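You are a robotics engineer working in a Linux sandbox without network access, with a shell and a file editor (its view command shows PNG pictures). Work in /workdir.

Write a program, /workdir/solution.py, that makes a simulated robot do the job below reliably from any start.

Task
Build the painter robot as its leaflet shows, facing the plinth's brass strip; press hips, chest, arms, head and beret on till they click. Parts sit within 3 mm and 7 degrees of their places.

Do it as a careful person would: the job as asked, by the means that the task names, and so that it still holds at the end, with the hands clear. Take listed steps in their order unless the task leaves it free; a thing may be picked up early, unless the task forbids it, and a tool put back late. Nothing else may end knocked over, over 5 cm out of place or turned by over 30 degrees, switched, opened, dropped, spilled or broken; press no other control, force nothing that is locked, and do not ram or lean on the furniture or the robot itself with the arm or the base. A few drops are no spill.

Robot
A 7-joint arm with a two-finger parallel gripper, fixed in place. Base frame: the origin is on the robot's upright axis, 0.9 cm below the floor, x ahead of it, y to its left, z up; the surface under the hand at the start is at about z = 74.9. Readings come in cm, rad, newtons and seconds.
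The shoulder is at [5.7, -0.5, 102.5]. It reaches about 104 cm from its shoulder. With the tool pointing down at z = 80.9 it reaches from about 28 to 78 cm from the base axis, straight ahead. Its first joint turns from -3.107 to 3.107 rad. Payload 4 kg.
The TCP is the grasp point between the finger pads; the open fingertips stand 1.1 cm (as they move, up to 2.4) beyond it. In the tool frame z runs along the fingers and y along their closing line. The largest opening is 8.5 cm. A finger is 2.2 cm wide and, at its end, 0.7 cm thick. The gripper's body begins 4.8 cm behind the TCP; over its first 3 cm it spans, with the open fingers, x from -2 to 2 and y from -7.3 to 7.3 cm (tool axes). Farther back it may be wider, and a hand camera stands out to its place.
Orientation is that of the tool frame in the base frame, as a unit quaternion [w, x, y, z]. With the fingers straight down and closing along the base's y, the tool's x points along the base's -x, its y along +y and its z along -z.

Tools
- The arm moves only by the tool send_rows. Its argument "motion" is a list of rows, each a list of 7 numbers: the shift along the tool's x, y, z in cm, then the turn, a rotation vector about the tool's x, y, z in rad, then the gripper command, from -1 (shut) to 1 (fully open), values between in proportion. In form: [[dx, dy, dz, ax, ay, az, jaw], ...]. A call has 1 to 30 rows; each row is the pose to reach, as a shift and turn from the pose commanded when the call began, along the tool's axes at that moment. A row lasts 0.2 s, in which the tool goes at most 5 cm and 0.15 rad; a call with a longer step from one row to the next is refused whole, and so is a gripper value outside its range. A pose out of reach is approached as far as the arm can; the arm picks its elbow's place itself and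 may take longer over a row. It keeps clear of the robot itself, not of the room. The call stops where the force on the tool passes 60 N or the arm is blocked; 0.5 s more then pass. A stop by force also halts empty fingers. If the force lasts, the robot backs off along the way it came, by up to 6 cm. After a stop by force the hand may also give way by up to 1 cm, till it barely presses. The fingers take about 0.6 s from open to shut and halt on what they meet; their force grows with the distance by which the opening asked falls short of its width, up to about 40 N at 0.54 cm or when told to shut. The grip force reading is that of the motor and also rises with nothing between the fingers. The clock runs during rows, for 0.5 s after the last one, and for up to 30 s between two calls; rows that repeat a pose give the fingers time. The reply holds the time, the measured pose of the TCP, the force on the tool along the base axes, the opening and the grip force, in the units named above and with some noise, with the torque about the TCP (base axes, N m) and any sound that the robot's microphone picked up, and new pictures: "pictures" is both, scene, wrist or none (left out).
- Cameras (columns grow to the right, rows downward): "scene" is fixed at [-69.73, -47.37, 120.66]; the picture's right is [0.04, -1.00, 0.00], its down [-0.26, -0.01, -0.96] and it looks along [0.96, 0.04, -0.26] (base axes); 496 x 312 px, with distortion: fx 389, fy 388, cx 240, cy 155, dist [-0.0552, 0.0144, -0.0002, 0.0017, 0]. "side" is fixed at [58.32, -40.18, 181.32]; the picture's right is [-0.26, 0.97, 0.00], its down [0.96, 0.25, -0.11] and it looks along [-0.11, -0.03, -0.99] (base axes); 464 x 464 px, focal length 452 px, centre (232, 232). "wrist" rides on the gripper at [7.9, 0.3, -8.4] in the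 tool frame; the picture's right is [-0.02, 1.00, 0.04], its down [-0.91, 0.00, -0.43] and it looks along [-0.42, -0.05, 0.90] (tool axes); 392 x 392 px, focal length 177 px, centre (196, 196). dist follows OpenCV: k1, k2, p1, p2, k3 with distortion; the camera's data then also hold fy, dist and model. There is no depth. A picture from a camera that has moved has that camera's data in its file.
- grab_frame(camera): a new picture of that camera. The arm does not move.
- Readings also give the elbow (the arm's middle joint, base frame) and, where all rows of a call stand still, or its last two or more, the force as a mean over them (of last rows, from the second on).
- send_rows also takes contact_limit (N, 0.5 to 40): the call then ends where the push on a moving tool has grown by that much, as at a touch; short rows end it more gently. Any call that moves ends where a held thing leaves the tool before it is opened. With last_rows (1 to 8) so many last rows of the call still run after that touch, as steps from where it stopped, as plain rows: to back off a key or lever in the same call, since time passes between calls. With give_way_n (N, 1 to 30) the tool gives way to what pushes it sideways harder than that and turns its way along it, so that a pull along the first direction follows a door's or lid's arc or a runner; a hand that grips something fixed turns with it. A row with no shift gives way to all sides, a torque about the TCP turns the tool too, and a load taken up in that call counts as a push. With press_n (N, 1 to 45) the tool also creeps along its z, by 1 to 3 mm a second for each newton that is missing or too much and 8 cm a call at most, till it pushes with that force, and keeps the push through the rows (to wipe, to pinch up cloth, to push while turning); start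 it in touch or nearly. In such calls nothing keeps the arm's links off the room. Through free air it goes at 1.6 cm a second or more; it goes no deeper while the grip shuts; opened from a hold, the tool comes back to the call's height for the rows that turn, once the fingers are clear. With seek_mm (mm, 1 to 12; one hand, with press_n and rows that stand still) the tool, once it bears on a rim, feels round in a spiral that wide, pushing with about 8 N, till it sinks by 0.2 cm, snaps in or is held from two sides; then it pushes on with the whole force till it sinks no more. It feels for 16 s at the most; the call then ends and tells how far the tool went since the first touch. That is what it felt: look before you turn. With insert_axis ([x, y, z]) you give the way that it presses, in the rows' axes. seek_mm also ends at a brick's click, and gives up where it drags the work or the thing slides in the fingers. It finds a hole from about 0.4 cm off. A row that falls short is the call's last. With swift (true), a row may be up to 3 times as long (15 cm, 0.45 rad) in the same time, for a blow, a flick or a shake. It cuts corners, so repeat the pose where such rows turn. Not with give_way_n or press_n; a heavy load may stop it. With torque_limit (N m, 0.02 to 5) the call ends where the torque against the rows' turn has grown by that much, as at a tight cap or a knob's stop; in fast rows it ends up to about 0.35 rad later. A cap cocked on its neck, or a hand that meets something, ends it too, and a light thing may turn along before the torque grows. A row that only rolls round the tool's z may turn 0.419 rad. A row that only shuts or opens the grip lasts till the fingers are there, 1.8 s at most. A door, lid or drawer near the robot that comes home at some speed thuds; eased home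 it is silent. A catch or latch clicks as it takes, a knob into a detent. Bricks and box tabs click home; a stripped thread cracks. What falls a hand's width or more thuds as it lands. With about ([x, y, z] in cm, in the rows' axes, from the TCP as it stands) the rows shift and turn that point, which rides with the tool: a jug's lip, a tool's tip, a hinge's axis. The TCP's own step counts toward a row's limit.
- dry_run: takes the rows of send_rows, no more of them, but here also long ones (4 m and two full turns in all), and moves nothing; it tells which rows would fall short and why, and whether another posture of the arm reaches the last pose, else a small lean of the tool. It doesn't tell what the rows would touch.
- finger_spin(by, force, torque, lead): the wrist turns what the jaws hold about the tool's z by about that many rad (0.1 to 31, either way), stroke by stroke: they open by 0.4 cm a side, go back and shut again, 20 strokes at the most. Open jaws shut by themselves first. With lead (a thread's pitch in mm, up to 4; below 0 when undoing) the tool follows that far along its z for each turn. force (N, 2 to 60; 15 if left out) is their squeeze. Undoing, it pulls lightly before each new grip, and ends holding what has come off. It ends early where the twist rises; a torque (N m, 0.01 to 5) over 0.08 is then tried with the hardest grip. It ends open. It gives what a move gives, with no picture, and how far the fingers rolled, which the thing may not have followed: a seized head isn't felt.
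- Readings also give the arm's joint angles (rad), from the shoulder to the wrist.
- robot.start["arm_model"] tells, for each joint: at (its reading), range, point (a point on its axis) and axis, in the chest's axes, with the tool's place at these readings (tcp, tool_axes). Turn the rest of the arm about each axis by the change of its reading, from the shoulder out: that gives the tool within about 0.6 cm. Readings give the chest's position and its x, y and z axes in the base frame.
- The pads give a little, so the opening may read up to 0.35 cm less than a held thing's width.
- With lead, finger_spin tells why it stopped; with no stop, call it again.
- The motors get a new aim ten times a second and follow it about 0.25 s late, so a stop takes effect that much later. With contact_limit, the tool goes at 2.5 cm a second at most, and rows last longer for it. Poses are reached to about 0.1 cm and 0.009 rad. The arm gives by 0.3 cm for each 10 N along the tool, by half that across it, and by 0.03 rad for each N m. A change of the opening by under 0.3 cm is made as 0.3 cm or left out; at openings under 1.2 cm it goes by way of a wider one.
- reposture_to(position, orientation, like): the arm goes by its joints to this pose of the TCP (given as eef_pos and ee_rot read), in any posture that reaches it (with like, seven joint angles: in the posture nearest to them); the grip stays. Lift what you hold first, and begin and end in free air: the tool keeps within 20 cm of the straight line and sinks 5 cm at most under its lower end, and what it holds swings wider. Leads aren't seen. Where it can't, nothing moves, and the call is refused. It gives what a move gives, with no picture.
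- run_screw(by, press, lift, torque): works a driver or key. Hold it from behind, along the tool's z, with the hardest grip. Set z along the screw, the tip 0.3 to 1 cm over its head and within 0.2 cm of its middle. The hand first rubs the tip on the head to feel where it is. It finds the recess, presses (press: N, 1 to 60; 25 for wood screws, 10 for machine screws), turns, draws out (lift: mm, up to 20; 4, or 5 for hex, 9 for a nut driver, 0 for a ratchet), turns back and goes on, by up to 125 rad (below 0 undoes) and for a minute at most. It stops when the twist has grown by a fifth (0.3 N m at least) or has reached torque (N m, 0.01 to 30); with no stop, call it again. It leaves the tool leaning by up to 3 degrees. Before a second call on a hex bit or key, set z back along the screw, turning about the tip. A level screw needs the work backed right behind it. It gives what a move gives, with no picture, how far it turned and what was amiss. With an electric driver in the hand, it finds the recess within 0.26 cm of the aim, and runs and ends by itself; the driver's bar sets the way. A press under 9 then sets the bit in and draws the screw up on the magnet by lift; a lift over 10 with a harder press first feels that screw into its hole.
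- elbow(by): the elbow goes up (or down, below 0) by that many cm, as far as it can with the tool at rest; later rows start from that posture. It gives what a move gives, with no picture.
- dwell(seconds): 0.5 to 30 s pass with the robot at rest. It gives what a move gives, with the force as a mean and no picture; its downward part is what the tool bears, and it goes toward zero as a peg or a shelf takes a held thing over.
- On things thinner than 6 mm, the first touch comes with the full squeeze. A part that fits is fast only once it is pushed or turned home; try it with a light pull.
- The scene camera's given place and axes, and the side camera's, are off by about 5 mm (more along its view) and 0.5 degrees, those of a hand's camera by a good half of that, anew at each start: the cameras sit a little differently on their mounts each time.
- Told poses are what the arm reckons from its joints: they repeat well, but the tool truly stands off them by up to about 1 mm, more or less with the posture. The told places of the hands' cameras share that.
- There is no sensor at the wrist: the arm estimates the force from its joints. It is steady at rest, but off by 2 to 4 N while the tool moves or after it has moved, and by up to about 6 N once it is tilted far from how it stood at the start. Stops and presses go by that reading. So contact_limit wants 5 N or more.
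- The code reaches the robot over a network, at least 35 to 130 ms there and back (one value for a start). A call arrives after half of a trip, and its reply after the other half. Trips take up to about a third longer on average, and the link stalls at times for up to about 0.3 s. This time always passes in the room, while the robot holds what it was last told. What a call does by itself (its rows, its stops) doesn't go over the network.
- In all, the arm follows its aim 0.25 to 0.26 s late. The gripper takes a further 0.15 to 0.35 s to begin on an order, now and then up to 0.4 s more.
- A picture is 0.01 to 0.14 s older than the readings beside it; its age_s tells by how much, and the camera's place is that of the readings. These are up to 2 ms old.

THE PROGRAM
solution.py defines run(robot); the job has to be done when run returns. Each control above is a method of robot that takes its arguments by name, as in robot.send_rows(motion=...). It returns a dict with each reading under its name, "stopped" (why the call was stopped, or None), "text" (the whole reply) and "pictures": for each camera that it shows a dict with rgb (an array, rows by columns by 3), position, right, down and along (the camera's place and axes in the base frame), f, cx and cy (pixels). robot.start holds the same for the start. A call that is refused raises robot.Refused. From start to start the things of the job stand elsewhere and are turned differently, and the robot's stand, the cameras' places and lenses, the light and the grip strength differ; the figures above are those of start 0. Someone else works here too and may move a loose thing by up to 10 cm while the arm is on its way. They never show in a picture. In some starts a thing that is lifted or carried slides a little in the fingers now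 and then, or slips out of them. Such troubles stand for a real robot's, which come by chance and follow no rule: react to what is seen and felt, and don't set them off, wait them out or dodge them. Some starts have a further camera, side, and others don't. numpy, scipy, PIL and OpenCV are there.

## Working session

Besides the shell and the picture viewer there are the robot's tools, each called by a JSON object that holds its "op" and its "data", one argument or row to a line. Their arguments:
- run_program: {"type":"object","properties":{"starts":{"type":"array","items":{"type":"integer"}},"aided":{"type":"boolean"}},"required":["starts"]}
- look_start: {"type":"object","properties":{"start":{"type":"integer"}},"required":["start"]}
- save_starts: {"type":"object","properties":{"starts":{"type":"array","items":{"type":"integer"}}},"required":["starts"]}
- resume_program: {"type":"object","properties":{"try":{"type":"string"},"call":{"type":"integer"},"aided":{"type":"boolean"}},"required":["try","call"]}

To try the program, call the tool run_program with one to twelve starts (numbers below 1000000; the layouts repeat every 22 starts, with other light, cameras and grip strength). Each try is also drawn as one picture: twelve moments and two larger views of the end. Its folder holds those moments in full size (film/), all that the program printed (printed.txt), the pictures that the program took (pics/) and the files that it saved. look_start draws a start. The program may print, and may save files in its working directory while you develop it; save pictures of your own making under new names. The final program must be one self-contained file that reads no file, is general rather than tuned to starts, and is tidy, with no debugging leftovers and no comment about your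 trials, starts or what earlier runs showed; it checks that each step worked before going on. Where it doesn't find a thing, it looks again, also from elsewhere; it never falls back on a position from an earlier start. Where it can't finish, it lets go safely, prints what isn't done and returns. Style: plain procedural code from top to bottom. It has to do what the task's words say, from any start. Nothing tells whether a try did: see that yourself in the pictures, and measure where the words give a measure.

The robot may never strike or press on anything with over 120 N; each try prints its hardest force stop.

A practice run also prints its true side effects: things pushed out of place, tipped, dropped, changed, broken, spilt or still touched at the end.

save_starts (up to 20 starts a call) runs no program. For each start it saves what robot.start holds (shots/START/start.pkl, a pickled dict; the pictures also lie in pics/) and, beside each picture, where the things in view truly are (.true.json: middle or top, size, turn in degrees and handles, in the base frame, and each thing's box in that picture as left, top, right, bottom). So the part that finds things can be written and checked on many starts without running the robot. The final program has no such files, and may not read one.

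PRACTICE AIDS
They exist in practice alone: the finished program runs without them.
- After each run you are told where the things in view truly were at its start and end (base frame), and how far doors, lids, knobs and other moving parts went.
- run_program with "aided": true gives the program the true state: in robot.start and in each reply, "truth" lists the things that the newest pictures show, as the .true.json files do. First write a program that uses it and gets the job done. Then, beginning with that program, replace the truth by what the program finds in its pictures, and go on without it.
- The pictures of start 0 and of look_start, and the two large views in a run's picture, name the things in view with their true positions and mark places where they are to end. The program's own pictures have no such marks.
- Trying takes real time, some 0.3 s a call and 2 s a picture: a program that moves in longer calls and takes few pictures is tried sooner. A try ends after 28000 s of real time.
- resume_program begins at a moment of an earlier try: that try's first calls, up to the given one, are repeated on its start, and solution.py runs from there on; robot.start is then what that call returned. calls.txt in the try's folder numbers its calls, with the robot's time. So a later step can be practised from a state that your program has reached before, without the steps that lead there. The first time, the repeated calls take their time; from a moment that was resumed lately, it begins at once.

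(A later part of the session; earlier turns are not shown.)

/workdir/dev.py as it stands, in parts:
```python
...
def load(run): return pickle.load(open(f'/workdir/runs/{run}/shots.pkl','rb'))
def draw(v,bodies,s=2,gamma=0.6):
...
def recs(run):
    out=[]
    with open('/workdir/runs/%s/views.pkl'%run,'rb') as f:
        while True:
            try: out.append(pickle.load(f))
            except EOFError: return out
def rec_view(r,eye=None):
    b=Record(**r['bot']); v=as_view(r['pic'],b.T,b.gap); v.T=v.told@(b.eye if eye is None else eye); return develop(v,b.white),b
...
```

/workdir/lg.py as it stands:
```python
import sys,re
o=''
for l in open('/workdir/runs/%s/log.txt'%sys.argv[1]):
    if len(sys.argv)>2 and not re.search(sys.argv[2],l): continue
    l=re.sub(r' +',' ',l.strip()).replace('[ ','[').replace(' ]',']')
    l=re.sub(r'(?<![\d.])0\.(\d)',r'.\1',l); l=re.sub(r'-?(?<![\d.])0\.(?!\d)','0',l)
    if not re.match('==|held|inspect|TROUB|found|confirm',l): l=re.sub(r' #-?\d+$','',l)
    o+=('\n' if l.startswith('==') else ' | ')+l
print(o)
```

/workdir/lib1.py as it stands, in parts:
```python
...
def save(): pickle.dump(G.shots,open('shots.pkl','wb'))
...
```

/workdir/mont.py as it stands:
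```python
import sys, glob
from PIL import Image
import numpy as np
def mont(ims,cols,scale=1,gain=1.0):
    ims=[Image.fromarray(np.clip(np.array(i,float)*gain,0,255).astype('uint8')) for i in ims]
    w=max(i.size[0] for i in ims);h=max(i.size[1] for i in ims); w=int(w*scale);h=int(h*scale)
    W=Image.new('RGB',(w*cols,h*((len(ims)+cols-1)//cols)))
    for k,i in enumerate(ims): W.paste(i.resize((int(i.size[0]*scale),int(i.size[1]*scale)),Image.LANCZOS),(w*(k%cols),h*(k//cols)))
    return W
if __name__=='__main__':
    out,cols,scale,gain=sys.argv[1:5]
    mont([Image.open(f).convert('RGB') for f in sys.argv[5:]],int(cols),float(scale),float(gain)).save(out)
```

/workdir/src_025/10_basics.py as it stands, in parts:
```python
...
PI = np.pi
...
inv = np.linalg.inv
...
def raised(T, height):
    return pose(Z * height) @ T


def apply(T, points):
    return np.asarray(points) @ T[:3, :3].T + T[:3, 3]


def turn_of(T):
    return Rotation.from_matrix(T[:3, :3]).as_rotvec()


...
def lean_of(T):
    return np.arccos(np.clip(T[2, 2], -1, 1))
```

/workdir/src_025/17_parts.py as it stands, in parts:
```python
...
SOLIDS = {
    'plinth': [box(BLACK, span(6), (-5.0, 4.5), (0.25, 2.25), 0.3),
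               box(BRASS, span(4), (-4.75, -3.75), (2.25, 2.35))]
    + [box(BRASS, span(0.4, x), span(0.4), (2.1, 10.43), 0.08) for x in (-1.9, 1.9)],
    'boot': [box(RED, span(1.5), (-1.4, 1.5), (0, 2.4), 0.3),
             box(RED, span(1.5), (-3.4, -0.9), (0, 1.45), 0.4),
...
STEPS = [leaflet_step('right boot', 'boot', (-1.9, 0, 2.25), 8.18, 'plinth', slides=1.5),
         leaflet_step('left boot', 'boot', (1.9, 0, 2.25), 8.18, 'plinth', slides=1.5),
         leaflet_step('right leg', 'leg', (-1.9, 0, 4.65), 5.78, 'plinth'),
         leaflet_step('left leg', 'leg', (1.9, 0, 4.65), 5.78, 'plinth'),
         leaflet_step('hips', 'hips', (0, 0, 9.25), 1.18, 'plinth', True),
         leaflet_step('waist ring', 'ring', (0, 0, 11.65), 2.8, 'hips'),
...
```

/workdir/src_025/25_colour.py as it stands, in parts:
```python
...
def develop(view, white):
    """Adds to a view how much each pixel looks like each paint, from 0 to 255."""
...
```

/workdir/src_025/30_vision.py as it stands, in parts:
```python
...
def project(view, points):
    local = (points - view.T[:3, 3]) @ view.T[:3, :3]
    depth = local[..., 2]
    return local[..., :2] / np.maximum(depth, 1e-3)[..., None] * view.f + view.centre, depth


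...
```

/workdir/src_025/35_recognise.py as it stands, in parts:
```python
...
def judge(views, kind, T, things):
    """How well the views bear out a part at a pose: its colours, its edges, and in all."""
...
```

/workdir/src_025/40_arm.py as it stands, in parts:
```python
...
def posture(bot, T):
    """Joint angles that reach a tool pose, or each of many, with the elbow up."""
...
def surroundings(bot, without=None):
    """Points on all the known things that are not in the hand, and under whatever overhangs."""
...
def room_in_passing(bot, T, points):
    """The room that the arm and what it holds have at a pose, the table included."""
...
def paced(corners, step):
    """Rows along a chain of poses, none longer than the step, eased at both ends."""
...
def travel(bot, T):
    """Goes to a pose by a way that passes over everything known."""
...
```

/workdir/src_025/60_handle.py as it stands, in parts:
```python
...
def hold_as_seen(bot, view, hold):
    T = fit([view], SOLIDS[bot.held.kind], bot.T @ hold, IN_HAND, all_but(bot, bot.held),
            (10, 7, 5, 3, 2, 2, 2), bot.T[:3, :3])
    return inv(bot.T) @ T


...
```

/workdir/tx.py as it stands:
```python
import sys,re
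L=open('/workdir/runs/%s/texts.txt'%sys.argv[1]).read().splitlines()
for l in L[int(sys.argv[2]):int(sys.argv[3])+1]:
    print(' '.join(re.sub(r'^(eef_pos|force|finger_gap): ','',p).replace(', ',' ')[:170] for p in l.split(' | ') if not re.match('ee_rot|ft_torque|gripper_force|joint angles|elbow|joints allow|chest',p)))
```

```bash
cd /workdir && python lg.py 025_start53 | grep -A1 "== paint pot 1327" | cut -c1-900; n=$(grep "thud, thud" runs/025_start53/texts.txt | cut -d' ' -f1); sed -n "$((n-1)),$((n+2))p" runs/025_start53/texts.txt | sed 's/| chest position.*1.0\]\]//; s/| ee_rot[^|]*//; s/| ft_torque[^|]*//; s/| gripper_force[^|]*//; s/| joints allow[^|]*//; s/| mean force[^|]*//' | cut -c1-420; cat > tway.py <<'E'
from dev import *
import dev
run,i=sys.argv[1],int(sys.argv[2])
R=recs(run); print([(k,R[k]['call']) for k in range(i-1,i+4)])
b=Record(**R[i]['bot']); b2=Record(**R[i+1]['bot'])
if b.held: b.aim=b.T=raised(b.aim,4)
def move(bot,*c,step=3.5):
    pts=np.r_[surroundings(bot),bot.clutter]
    print(' | '.join('%s t%.1f r%.1f q6 %.1f'%((T[:3,3]-Z*bot.table).round().astype(int),PI-lean_of(T),room_in_passing(bot,T,pts),posture(bot,T)[5]) for T in paced([bot.aim,*c],step)[::int(sys.argv[3])]))
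dev.move=move
travel(b,b2.aim)
E
python tway.py 025_start59 62 2
```

```text
== paint pot 1327.3 #200 | round [40. -26. 75.] [] [] | found pot q.42 .69 .0 .01 #203 | plan True 2.2 2.3 tilts .0 .0 | confirm [-.06 .05 0] .68 .4 #204 | gripped 2.21 [-.05 .01 .01] bias [-.06 .02 .04] [0 -.015 0] | figure [.01 .02] -.008 | Q .62 3.3 | carrier [0 0 0] palm q.72 | held [.02 -.01 -.08] [0 -.012 0] .14 pot q.42 #206 | touch False .57 [-.04 -.07] [.6 1.2 2.5] | down True .07 [.8 -.4 -1.7] | off [-.04 0 -.29] [-.004 -.001 .004] [-.649 .918 -.421 .672 .319 1.59 1.372] | figure [.03 0] .001 | Q .6 8.6 | inspect [.04 .15 .03] [.083 -.008 -.134] .66 pot q.40 #208
== brush 1378.6 #208 | round [59. 5. 79.] [] [] | found brush q.59 .86 .0 .35 #211 | plan True 1.3 .6 tilts .0 .0 | confirm [-.09 -.02 0] .88 .68 #212 | gripped 1.31 [-.05 -.02 .05] bias [-.09 -.02 .05] [-.003 -.002 0] | figure [-.03 -.04] -.01 | Q .61 3.7 | carrier [.03 -.04 0] fist q.73 | held [.23 .06 -.16] [-.006 .095 .001] .03 brush q.59 #214 | touch False .74 [.04 .02] [2.8 -.5 .3] | down True .71 [3.7 -.7 -.6] | heard: thud, thud, thud, thud | figure [-.11 .01] -.01 | Q .52 9.0 | inspect [-.03 .01 -.03] [.007 .001 -.003] .84 brush q.56 #216 | figure [-.04 -.03] -.005 | Q .56 8.4 | review pot 1.5 .0 | review brush 1.7 .88
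753 time: 1420.7 | eef_pos: [55.13, -26.62, 96.63] | force: [4.1, -1.1, -2.3] | finger_gap: 1.31 | joint angles: [-0.592, 0.731, -0.241, 1.065, 0.19, 1.445, 0.305] | elbow: [28.89, -16.11, 133.9] 
754 time: 1421.9 | eef_pos: [55.03, -26.58, 96.74] | force: [0.2, 0.5, -2.2] | finger_gap: 2.48 | joint angles: [-0.59, 0.737, -0.241, 1.054, 0.19, 1.459, 0.307] | elbow: [29.09, -16.1, 133.81] 
755 time: 1423.7 | eef_pos: [54.96, -26.65, 102.94] | force: [1.0, 0.0, -4.6] | finger_gap: 2.48 | joint angles: [-0.578, 0.712, -0.236, 0.897, 0.182, 1.635, 0.33] | elbow: [28.61, -15.4, 134.41] | heard: thud, thud, thud, thud
756 time: 1425.1 | eef_pos: [55.05, -26.69, 102.88] | force: [1.3, -0.4, -2.4] | finger_gap: 8.51 | joint angles: [-0.578, 0.714, -0.234, 0.895, 0.182, 1.637, 0.33] | elbow: [28.7, -15.48, 134.38] 
[(61, 184), (62, 188), (63, 194), (64, 196), (65, 198)]
[ 42 -30   8] t0.7 r2.4 q6 1.5 | [ 44 -31  10] t0.6 r3.6 q6 1.5 | [ 46 -31  12] t0.5 r4.0 q6 1.5 | [ 49 -31  14] t0.4 r4.0 q6 1.4 | [ 52 -30  17] t0.3 r4.0 q6 1.4 | [ 54 -30  21] t0.2 r3.5 q6 1.4 | [ 56 -29  24] t0.1 r2.8 q6 1.5 | [ 59 -28  26] t0.1 r3.5 q6 1.4 | [ 61 -26  30] t0.1 r2.8 q6 1.4 | [ 63 -25  33] t0.2 r4.0 q6 1.4
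```

```bash
cd /workdir && cat > crop.py <<'E'
from dev import *
from PIL import Image
run,name=sys.argv[1:3]; R=recs(run); st=[s for s in STEPS if s.kind==name][0]; ims=[]; W=int(sys.argv[3])
for i in map(int,sys.argv[4:]):
    v,b=rec_view(R[i]); P=apply(b.plinth.T@st.seat,Z)
    px=np.clip(project(v,P[None])[0][0].round().astype(int),0,391)
    a=np.pad((255*(v.rgb/255)**0.8).astype('uint8'),((W,W),(W,W),(0,0)))[px[1]:px[1]+2*W,px[0]:px[0]+2*W]
    ims.append(cv2.resize(a,(300,300),interpolation=cv2.INTER_CUBIC))
Image.fromarray(np.hstack(ims)).save('pics/m.png')
E
python crop.py 025_start53 pot 40 206 207 208 214 215; python tx.py 025_start53 718 728 | cut -c1-150;  python tx.py 025_start53 749 753 | cut -c1-150; grep -h "inspect.*pot" runs/0{20,23,25}_start*/log.txt | sed 's/  */ /g' | cut -c9-60 | tr '\n' ';'
```

```text
718 time: 1357.0 [61.8 -31.73 97.02] [0.0 -1.3 -1.0] 2.21
719 time: 1357.8 [61.79 -31.72 97.03] [0.0 -1.3 -1.1] mean force: [0.01 -1.36 -1.09] 2.21
720 time: 1359.0 [61.8 -31.67 95.62] [2.7 -1.6 -1.1] 2.21
721 time: 1361.8 [61.73 -31.75 94.36] [0.6 1.2 2.5] 2.21
722 time: 1363.1 [61.73 -31.75 94.37] [0.8 0.3 -1.2] 2.21 stopped in row 3: the force on the tool changed by as much as was asked; the commanded pose 
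723 time: 1364.7 [61.73 -31.76 94.37] [0.8 -0.4 -1.7] 2.21 stopped in row 5: the force on the tool changed by as much as was asked; the commanded pose
724 time: 1365.5 [61.73 -31.72 94.71] [1.3 -1.0 -3.9] 2.21
725 time: 1366.7 [61.73 -31.72 94.72] [1.1 -1.0 -3.7] mean force: [1.17 -0.97 -3.72] 3.36
726 time: 1368.1 [61.74 -31.72 98.29] [1.7 0.0 -1.6] 3.36
727 time: 1368.9 [61.76 -31.68 98.01] [0.3 -2.1 -1.0] 3.36
728 time: 1370.3 [61.77 -31.66 98.04] [0.3 -2.2 -1.7] mean force: [0.28 -2.19 -1.56] 8.49
749 time: 1414.2 [55.1 -26.61 98.18] [0.8 -2.1 -2.4] 1.31
750 time: 1417.1 [55.12 -26.62 96.72] [2.8 -0.5 0.3] 1.31
751 time: 1418.2 [55.14 -26.64 96.63] [1.5 -0.6 1.1] 1.31 stopped in row 3: the force on the tool changed by as much as was asked; the commanded pose 
752 time: 1419.9 [55.12 -26.63 96.62] [3.7 -0.7 -0.6] 1.31 stopped in row 5: the force on the tool changed by as much as was asked; the commanded pose
753 time: 1420.7 [55.13 -26.62 96.63] [4.1 -1.1 -2.3] 1.31
 [-0.12 0.05 0.01] [ 0.002 -0.003 -0.032] 0.7 pot q0; [-0.15 0.06 -0.03] [0.051 0.035 0.059] 0.47 pot q0.; [-0. 0.01 -0.03] [ 0.005 0.01 -0.006] 0.73 pot q0.3; [-0.12 -0.01 -0.02] [-0.006 0.035 -0.072] 0.72 pot ; [-0.04 -0.03 -0.2 ] [ 0.034 -0.018 0.017] 0.77 pot ; [0.04 0.02 0.05] [-0.001 0.009 0.018] 0.79 pot q0.5; [ 0.03 0.03 -0.04] [ 0.008 -0.012 -0.046] 0.74 pot ; [0.01 0. 0.03] [-0.007 0.002 0.045] 0.77 pot q0.53 ; [ 0.01 0.02 -0.02] [-0.001 0.003 0.02 ] 0.81 pot q0; [-0.01 0.06 0. ] [0.001 0.004 0.01 ] 0.75 pot q0.51; [-0.01 0.04 -0.01] [ 0.001 0.006 -0.029] 0.65 pot q; [-0.03 0.06 0.01] [0.005 0.007 0.015] 0.71 pot q0.3; [0.04 0.07 0.05] [-0. -0.014 -0.163] 0.68 pot q0.37; [0.01 0.08 0.02] [ 0.005 -0.009 -0.005] 0.8 pot q0.; [0.03 0.04 0.04] [ 0.018 -0.005 -0.015] 0.71 pot q0; [-0.03 0.04 0.02] [ 0.002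 -0.001 0.029] 0.77 pot q0; [-0.03 0.08 -0.04] [ 0.013 -0.001 0.003] 0.82 pot q; [0.04 0.15 0.03] [ 0.083 -0.008 -0.134] 0.66 pot q0; [-0.04 -0.02 0.01] [-0.007 0.006 0.014] 0.75 pot q0; [0.02 0.07 0.01] [0.015 0.002 0.026] 0.81 pot q0.59; [-0.02 0.08 -0. ] [-0.002 0.012 -0.027] 0.71 pot q0; [-0.01 -0.07 -0.08] [-0.004 0.008 0.011] 0.77 pot q; [0.02 0.01 0.07] [0.003 0.003 0.001] 0.79 pot q0.49; [-0.07 0.03 -0.03] [-0.001 0.008 0.031] 0.81 pot q0;
```

View /workdir/pics/m.png

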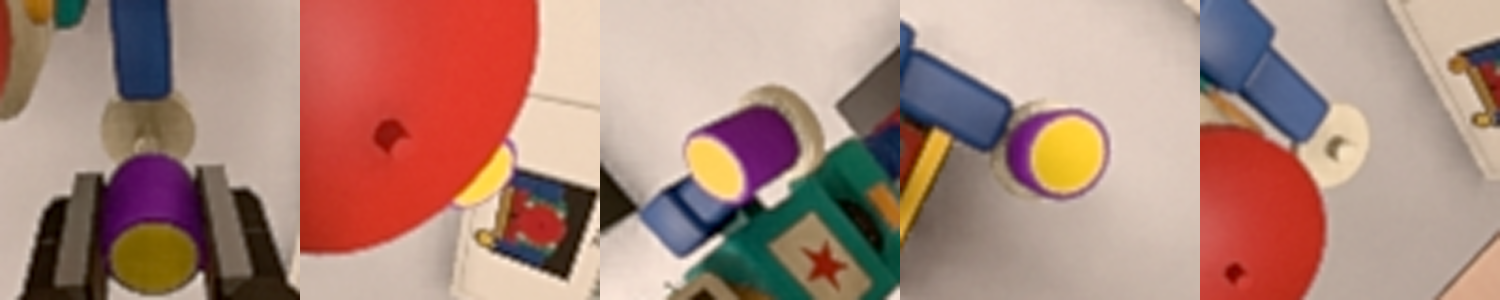

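```bash
cd /workdir && grep -h "held.*\(brush\)" runs/0{20,23,25}_start*/log.txt | sed 's/  */ /g; s/0\././g' | cut -c7-52 | tr '\n' ';'; echo; python lg.py 025_start73 | grep "== paint pot" | cut -c150-1500;  cat > t.py <<'E'
from dev import *
from PIL import Image
R=recs('025_start82'); b0=Record(**R[16]['bot'])
for i in range(14,34):
    v,b=rec_view(R[i]); print(i,(b.T[:3,3]-Z*b.table).round(),'%.2f %.2f'%(judge([v],'plinth',b0.plinth.T,[]).colours,judge([v],'plinth',R[30]['bot']['plinth'].T,[]).colours),end='; ')
ims=[]
for run in ('025_start53','025_start47','025_start66','025_start73'):
    R=recs(run); 
    k=[i for i,r in enumerate(R) if r['bot']['held'] and r['bot']['held'].kind==('brush' if run[-2:]!='73' else 'pot')][:2]
    for i in k:
        v,b=rec_view(R[i]); a=draw(v,[(SOLIDS[b.held.kind],b.T@b.hold)],3); c=draw(v,[],3); ims.append(np.vstack([a[560:1060,490:690],c[560:1060,490:690]]))
Image.fromarray(np.hstack(ims)).save('pics/m.png')
E
OMP_NUM_THREADS=1 python t.py
```

```text
[-.12 -.04 .01] [ .003 -.018 -. ] .02 brush q.;[-.01 -. .01] [-. -.004 -. ] .01 brush q.45 E(;[ .28 -.02 -.16] [ .001 .1 -. ] .04 brush q.60;[ .05 .03 -.02] [-.003 .01 -. ] .04 brush q.54;[ .21 -.01 .08] [. .029 . ] .04 brush q.57 E(-;[-.02 -.01 .01] [-. -. .] .02 brush q.50 E(-.0;[.24 .03 .01] [-.002 .041 . ] .02 brush q.66 E;[.16 .02 .05] [-.003 .031 . ] .07 brush q.45 E;[.08 .01 .04] [-.002 .015 -. ] .35 brush q.61 ;[-.23 -.02 .08] [-.001 -.029 -. ] .15 brush q.;[-.08 .01 .1 ] [-. -.005 . ] .08 brush q.75 E(;[-.18 -. .11] [-.001 -.012 -. ] .1 brush q.56 ;[-.05 .01 .06] [ .002 -.002 . ] .18 brush q.56;[-.08 .01 .03] [-.001 -.018 -. ] .04 brush q.5;[ .06 -.04 -.01] [ .003 .023 -. ] .05 brush q.;[-.01 -.01 .04] [ .001 -.007 . ] .02 brush q.4;[-.04 -.02 .19] [-.006 .016 . ] .08 brush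 q.61;[-.1 -.05 .13] [-. -.006 -. ] .1 brush q.61 #1;[-.06 .01 .01] [-.001 -.01 . ] .03 brush q.40 ;[-.01 -.01 -. ] [-. -.002 . ] .01 brush q.40 #;[-.05 .01 -. ] [-.001 -.003 . ] .05 brush q.64;[ .09 -.01 -.04] [ . .024 -. ] .03 brush q.58 ;[ .23 .06 -.16] [-.006 .095 .001] .03 brush q.;[-.03 -.01 .04] [ . .003 -. ] .08 brush q.70 #;[ .07 -.01 .07] [-. .027 . ] .14 brush q.63 #1;[ .12 -.01 -.01] [. .018 . ] .03 brush q.60 #1;[ .15 -.01 .04] [. .04 . ] .05 brush q.58 #203;[-.22 .02 .19] [ .001 -.017 . ] .21 brush q.48;[-.18 .01 .11] [ . -.009 . ] .14 brush q.48 #1;[-.12 .04 .07] [ .001 -.01 . ] .11 brush q.64 ;
9 #139 | gripped 2.2 [.01 .02 -.03] bias [-.06 .03 .04] [.001 -.018 0] | figure [.05 .03] -.001 | Q .56 3.7 | carrier [-.03 -.06 0] palm q.78 | held [-.05 0 .01] [0 -.018 0] .05 pot q.43 #141 | TROUBLE the peg did not take the paint pot [36.8 -64.6 22.7] #141 | held [.02 -.01 -.04] [0 -.011 0] .07 pot q.43 #142
 #149 | gripped 2.16 [-.01 0 -.02] bias [.05 0 -.09] [0 .001 0] | figure [.01 -.01] .005 | Q .57 3.7 | carrier [-.02 -.04 0] palm q.78 | held [-.06 0 .01] [0 .006 0] .05 pot q.44 #151 | touch False .68 [-.05 -.03] [-2.7 -.8 3.7] | down True -.05 [-1.7 -.9 2.5] | off [-.1 0 -.23] [.004 .002 .003] [-1.108 1.084 -.298 .3 .41 1.656 2.274] | figure [-.09 .01] -.003 | Q .69 7.7 | inspect [-.02 .08 0] [-.002 .012 -.027] .71 pot q.42 #153
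14 [ 67. -22.  33.] 0.86 0.34; 15 [ 58. -38.  33.] 0.86 0.33; 16 [ 46. -51.  33.] 0.94 0.47; 17 [66.  5. 13.] 0.33 0.65; 18 [72. -3. 17.] 0.32 0.81; 19 [ 70. -11.  14.] 0.28 0.86; 20 [69.  2. 16.] 0.23 0.93; 21 [71.  3. 14.] 0.28 0.84; 22 [72. -6. 17.] 0.38 0.88; 23 [68. -1. 15.] 0.38 0.85; 24 [ 64. -12.  13.] 0.33 0.88; 25 [72. -4. 15.] 0.41 0.72; 26 [ 49. -16.  33.] 0.34 0.92; 27 [52. -3. 33.] 0.32 0.93; 28 [51. 11. 33.] 0.34 0.93; 29 [69. -6. 16.] 0.43 0.86; 30 [69. -2. 10.] 0.29 0.80; 31 [ 65. -12.  13.] 0.31 0.81; 32 [ 48. -20.  33.] 0.35 0.91; 33 [52. -6. 33.] 0.30 0.92; 
```

View /workdir/pics/m.png

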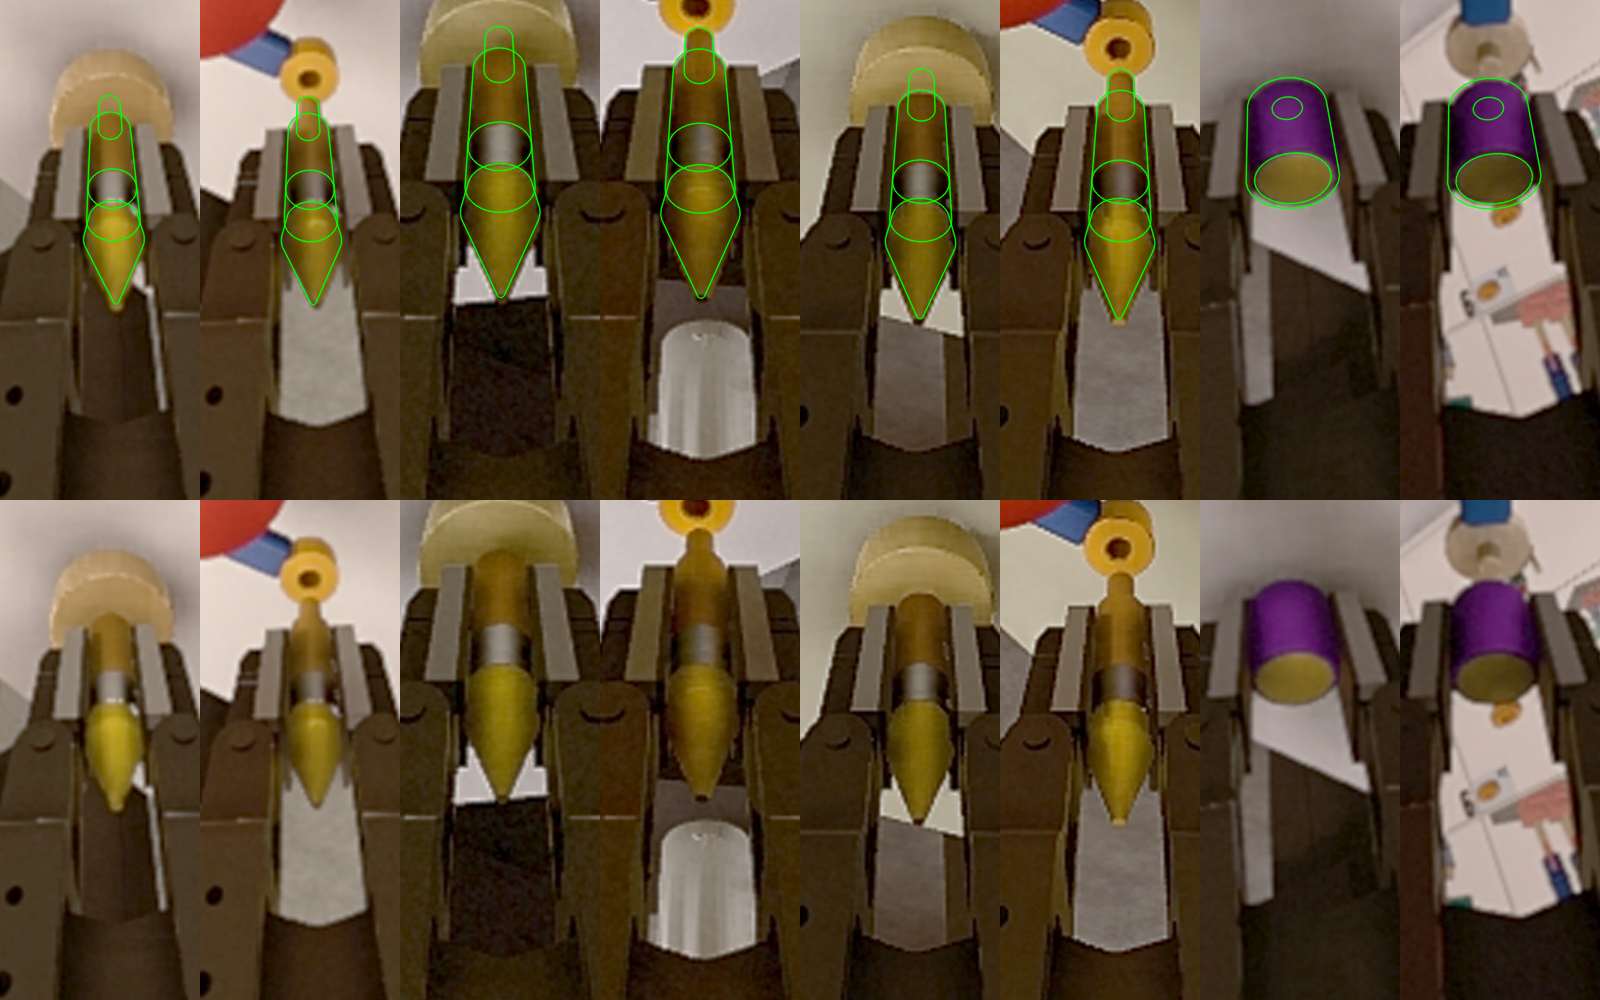

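```bash
cd /workdir && cat > t.py <<'E'
from dev import *
import glob,os
if not os.path.exists('held.pkl'):
    D=[]
    for f in sorted(glob.glob('runs/02[035]*/views.pkl')):
        R=recs(f.split('/')[1])
        for kind in ('brush','pot'):
            k=[i for i,r in enumerate(R) if r['bot']['held'] and r['bot']['held'].kind==kind][:2]
            if len(k)==2: D.append((f[5:16],kind,R[k[0]],R[k[1]]))
    pickle.dump(D,open('held.pkl','wb'))
D=pickle.load(open('held.pkl','rb'))
for kind in ('brush','pot'):
  for g in (1,1.7,2.5,4):
    o=[]
    for run,k,r0,r1 in D:
        if k!=kind: continue
        (v0,b0),(v1,b1)=rec_view(r0),rec_view(r1); develop(v0,b0.white/g); develop(v1,b0.white/g)
        s0=hold_as_seen(b0,v0,b1.hold); s1=hold_as_seen(b1,v1,s0)
        o.append([*(s0-b1.hold)[[0,2],3],turn_of(s0@inv(b1.hold))[1],*(s1-s0)[[0,2],3],turn_of(s1@inv(s0))[1],judge([v1],k,b1.T@s1,[]).quality])
    o=np.array(o); print(kind,g,'mean',o.mean(0).round(3).tolist(),'sd',o.std(0).round(3).tolist())
    if kind=='brush': print('   x',(100*o[:,3]).round().astype(int),'\n   a',(100*o[:,5]).round().astype(int))
print([d[0][-2:] for d in D if d[1]=='brush'])
E
OMP_NUM_THREADS=1 python t.py
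```

```text
brush 1 mean [-0.079, 0.029, 0.005, 0.045, 0.028, 0.019, 0.079] sd [0.121, 0.106, 0.025, 0.147, 0.084, 0.032, 0.076]
   x [-12  28   5  21   0  24  15  11 -19 -17  -8  13  -2  -7  -6  24  14  23  -3   6  15  16 -22 -10] 
   a [-2 10  1  3  0  4  3  2 -2 -1 -2  4 -1  1 -1  5  3  9  0  3  2  4 -2  0]
brush 1.7 mean [0.058, -0.082, 0.006, -0.066, 0.063, -0.005, 0.244] sd [0.09, 0.079, 0.013, 0.114, 0.111, 0.015, 0.103]
   x [-26 -11 -24  10 -16  -1 -18   1  -1 -17 -21  -2 -16   8  -2 -15  15  -5  -1   6   8 -21   0  -9] 
   a [-2  0 -2  1 -1  2 -2  0 -1 -1  0 -1 -3  2  0  0  3 -1 -1  1  1 -1  0 -3]
brush 2.5 mean [0.11, -0.155, 0.005, -0.024, -0.037, -0.013, 0.34] sd [0.045, 0.076, 0.013, 0.052, 0.082, 0.011, 0.1]
   x [ -8   0 -15   6   0 -10  -9  -1   1   0  -4   0   2   2  -9 -10   3  -2   0   2   0  -6   3  -4] 
   a [-2 -2  0  0 -1 -1 -3 -1  0 -1 -2 -4 -4  0 -1 -2  0 -2 -1 -1 -1 -1 -1 -3]
brush 4 mean [0.118, -0.172, 0.003, -0.014, -0.057, -0.015, 0.372] sd [0.041, 0.066, 0.012, 0.043, 0.077, 0.011, 0.099]
   x [  0   0  -9   5  -1  -7 -10  -1   4   1  -5  -2   1   0  -2 -10   6  -2   1   2  -1  -5   3  -3] 
   a [-2 -2  0  0 -1 -1 -3 -1  0 -1 -2 -4 -4  0 -2 -3 -1 -2 -1 -1  0 -1 -1 -2]
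pot 1 mean [-0.061, -0.001, -0.019, -0.01, 0.043, -0.001, 0.182] sd [0.078, 0.108, 0.014, 0.097, 0.084, 0.041, 0.141]
pot 1.7 mean [-0.019, -0.05, -0.025, -0.023, 0.032, -0.004, 0.343] sd [0.085, 0.126, 0.019, 0.087, 0.125, 0.021, 0.151]
pot 2.5 mean [-0.003, -0.067, -0.025, -0.029, 0.032, -0.005, 0.429] sd [0.07, 0.124, 0.015, 0.086, 0.135, 0.014, 0.078]
pot 4 mean [-0.002, -0.069, -0.025, -0.033, 0.036, -0.005, 0.453] sd [0.069, 0.124, 0.015, 0.086, 0.132, 0.014, 0.068]
['45', '50', '51', '54', '55', '56', '58', '60', '63', '65', '46', '48', '52', '61', '77', '47', '49', '53', '62', '66', '73', '82', '85', '87']
```

```bash
cd /workdir && cat > t.py <<'E'
from dev import *
import glob,os
from multiprocessing import Pool
def one(f):
    R=recs(f.split('/')[1]); out=[]
    for r0,r1 in zip(R,R[1:]):
        if r0['bot']['held'] and r1['bot']['held'] and r1['call']-r0['call']<5 and r1['bot']['T'][2,3]>r0['bot']['T'][2,3]+5 and r0['bot']['held'].kind not in('brush','pot','ring','plinth'):
            k=r0['bot']['held'].kind; (v0,b0),(v1,b1)=rec_view(r0),rec_view(r1)
            for g in (1,2,4):
                develop(v0,b0.white/g); develop(v1,b0.white/g)
                s0=hold_as_seen(b0,v0,b1.hold); s1=hold_as_seen(b1,v1,s0)
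                out.append((k,g,[*(s1-s0)[[0,2],3],turn_of(s1@inv(s0))[1],judge([v1],k,b1.T@s1,[]).quality]))
    return out
with Pool(2) as p: A=sum(p.map(one,sorted(glob.glob('runs/02[35]*/views.pkl')),1),[])
for kind in sorted({a[0] for a in A}):
    s=kind
    for g in (1,2,4):
        o=np.array([a[2] for a in A if a[:2]==(kind,g)]); s+=' | g%d p50 %s p75 %s q%.2f'%(g,*[(np.percentile(abs(o[:,:3]),p,axis=0)*(100,100,1000)).round().astype(int) for p in (50,75)],o[:,3].mean())
    print(s)
E
OMP_NUM_THREADS=1 python t.py
```

```text
beret | g1 p50 [ 2  4 22] p75 [ 6  8 25] q0.76 | g2 p50 [ 3  4 14] p75 [ 5  6 16] q0.75 | g4 p50 [ 3  4 16] p75 [ 5  6 18] q0.73
boot | g1 p50 [4 3 6] p75 [ 6  5 10] q0.74 | g2 p50 [4 4 4] p75 [ 6  5 12] q0.68 | g4 p50 [3 4 5] p75 [ 6  6 12] q0.67
chest | g1 p50 [1 2 7] p75 [ 3  4 15] q0.70 | g2 p50 [2 2 6] p75 [ 3  4 12] q0.75 | g4 p50 [2 3 6] p75 [ 3  4 12] q0.76
collar | g1 p50 [ 4  5 14] p75 [ 6  7 23] q0.68 | g2 p50 [ 4  4 11] p75 [ 5  6 19] q0.63 | g4 p50 [ 3  3 12] p75 [ 5  5 18] q0.60
fist | g1 p50 [6 5 6] p75 [ 7 15 24] q0.61 | g2 p50 [5 5 5] p75 [ 6 15 27] q0.65 | g4 p50 [5 5 5] p75 [ 6 16 28] q0.65
head | g1 p50 [ 3  3 15] p75 [ 6  6 25] q0.51 | g2 p50 [ 2  3 24] p75 [ 8  6 28] q0.39 | g4 p50 [ 4  5 18] p75 [11  7 31] q0.31
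hips | g1 p50 [5 3 8] p75 [11  8 36] q0.73 | g2 p50 [ 5  3 10] p75 [12  9 34] q0.77 | g4 p50 [5 3 8] p75 [12  9 29] q0.77
leg | g1 p50 [5 6 4] p75 [ 7 10 10] q0.44 | g2 p50 [4 4 4] p75 [6 8 8] q0.58 | g4 p50 [4 4 6] p75 [7 7 8] q0.62
palm | g1 p50 [4 6 9] p75 [ 5 12 19] q0.53 | g2 p50 [3 5 9] p75 [ 4 14 19] q0.61 | g4 p50 [2 6 7] p75 [ 4 14 18] q0.62
```

```bash
cd /workdir && wc -l src/*.py && cat mk.py
```

```text
   79 src/10_basics.py
   40 src/15_shapes.py
  152 src/17_parts.py
   22 src/20_hand.py
   47 src/25_colour.py
  119 src/30_vision.py
  236 src/35_recognise.py
  104 src/38_map.py
  276 src/40_arm.py
  213 src/45_plan.py
  144 src/50_look.py
  193 src/55_find.py
  232 src/60_handle.py
  173 src/70_main.py
 2030 total
import glob,re,sys
src=''.join(open(f).read().rstrip('\n')+'\n\n' for f in sorted(glob.glob('/workdir/src/*.py')))
src=re.sub(r'\n{4,}','\n\n\n',src).rstrip('\n')+'\n'
if sys.argv[1]=='final':
    src=''.join(l for l in src.splitlines(True) if not l.strip().startswith(('LOG(','old = ')))
else:
    src+=open('/workdir/hooks.py').read()
    if len(sys.argv)>2: src+=open(sys.argv[2]).read()
open('/workdir/solution.py','w').write(src); print(len(src.splitlines()),'lines')
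```

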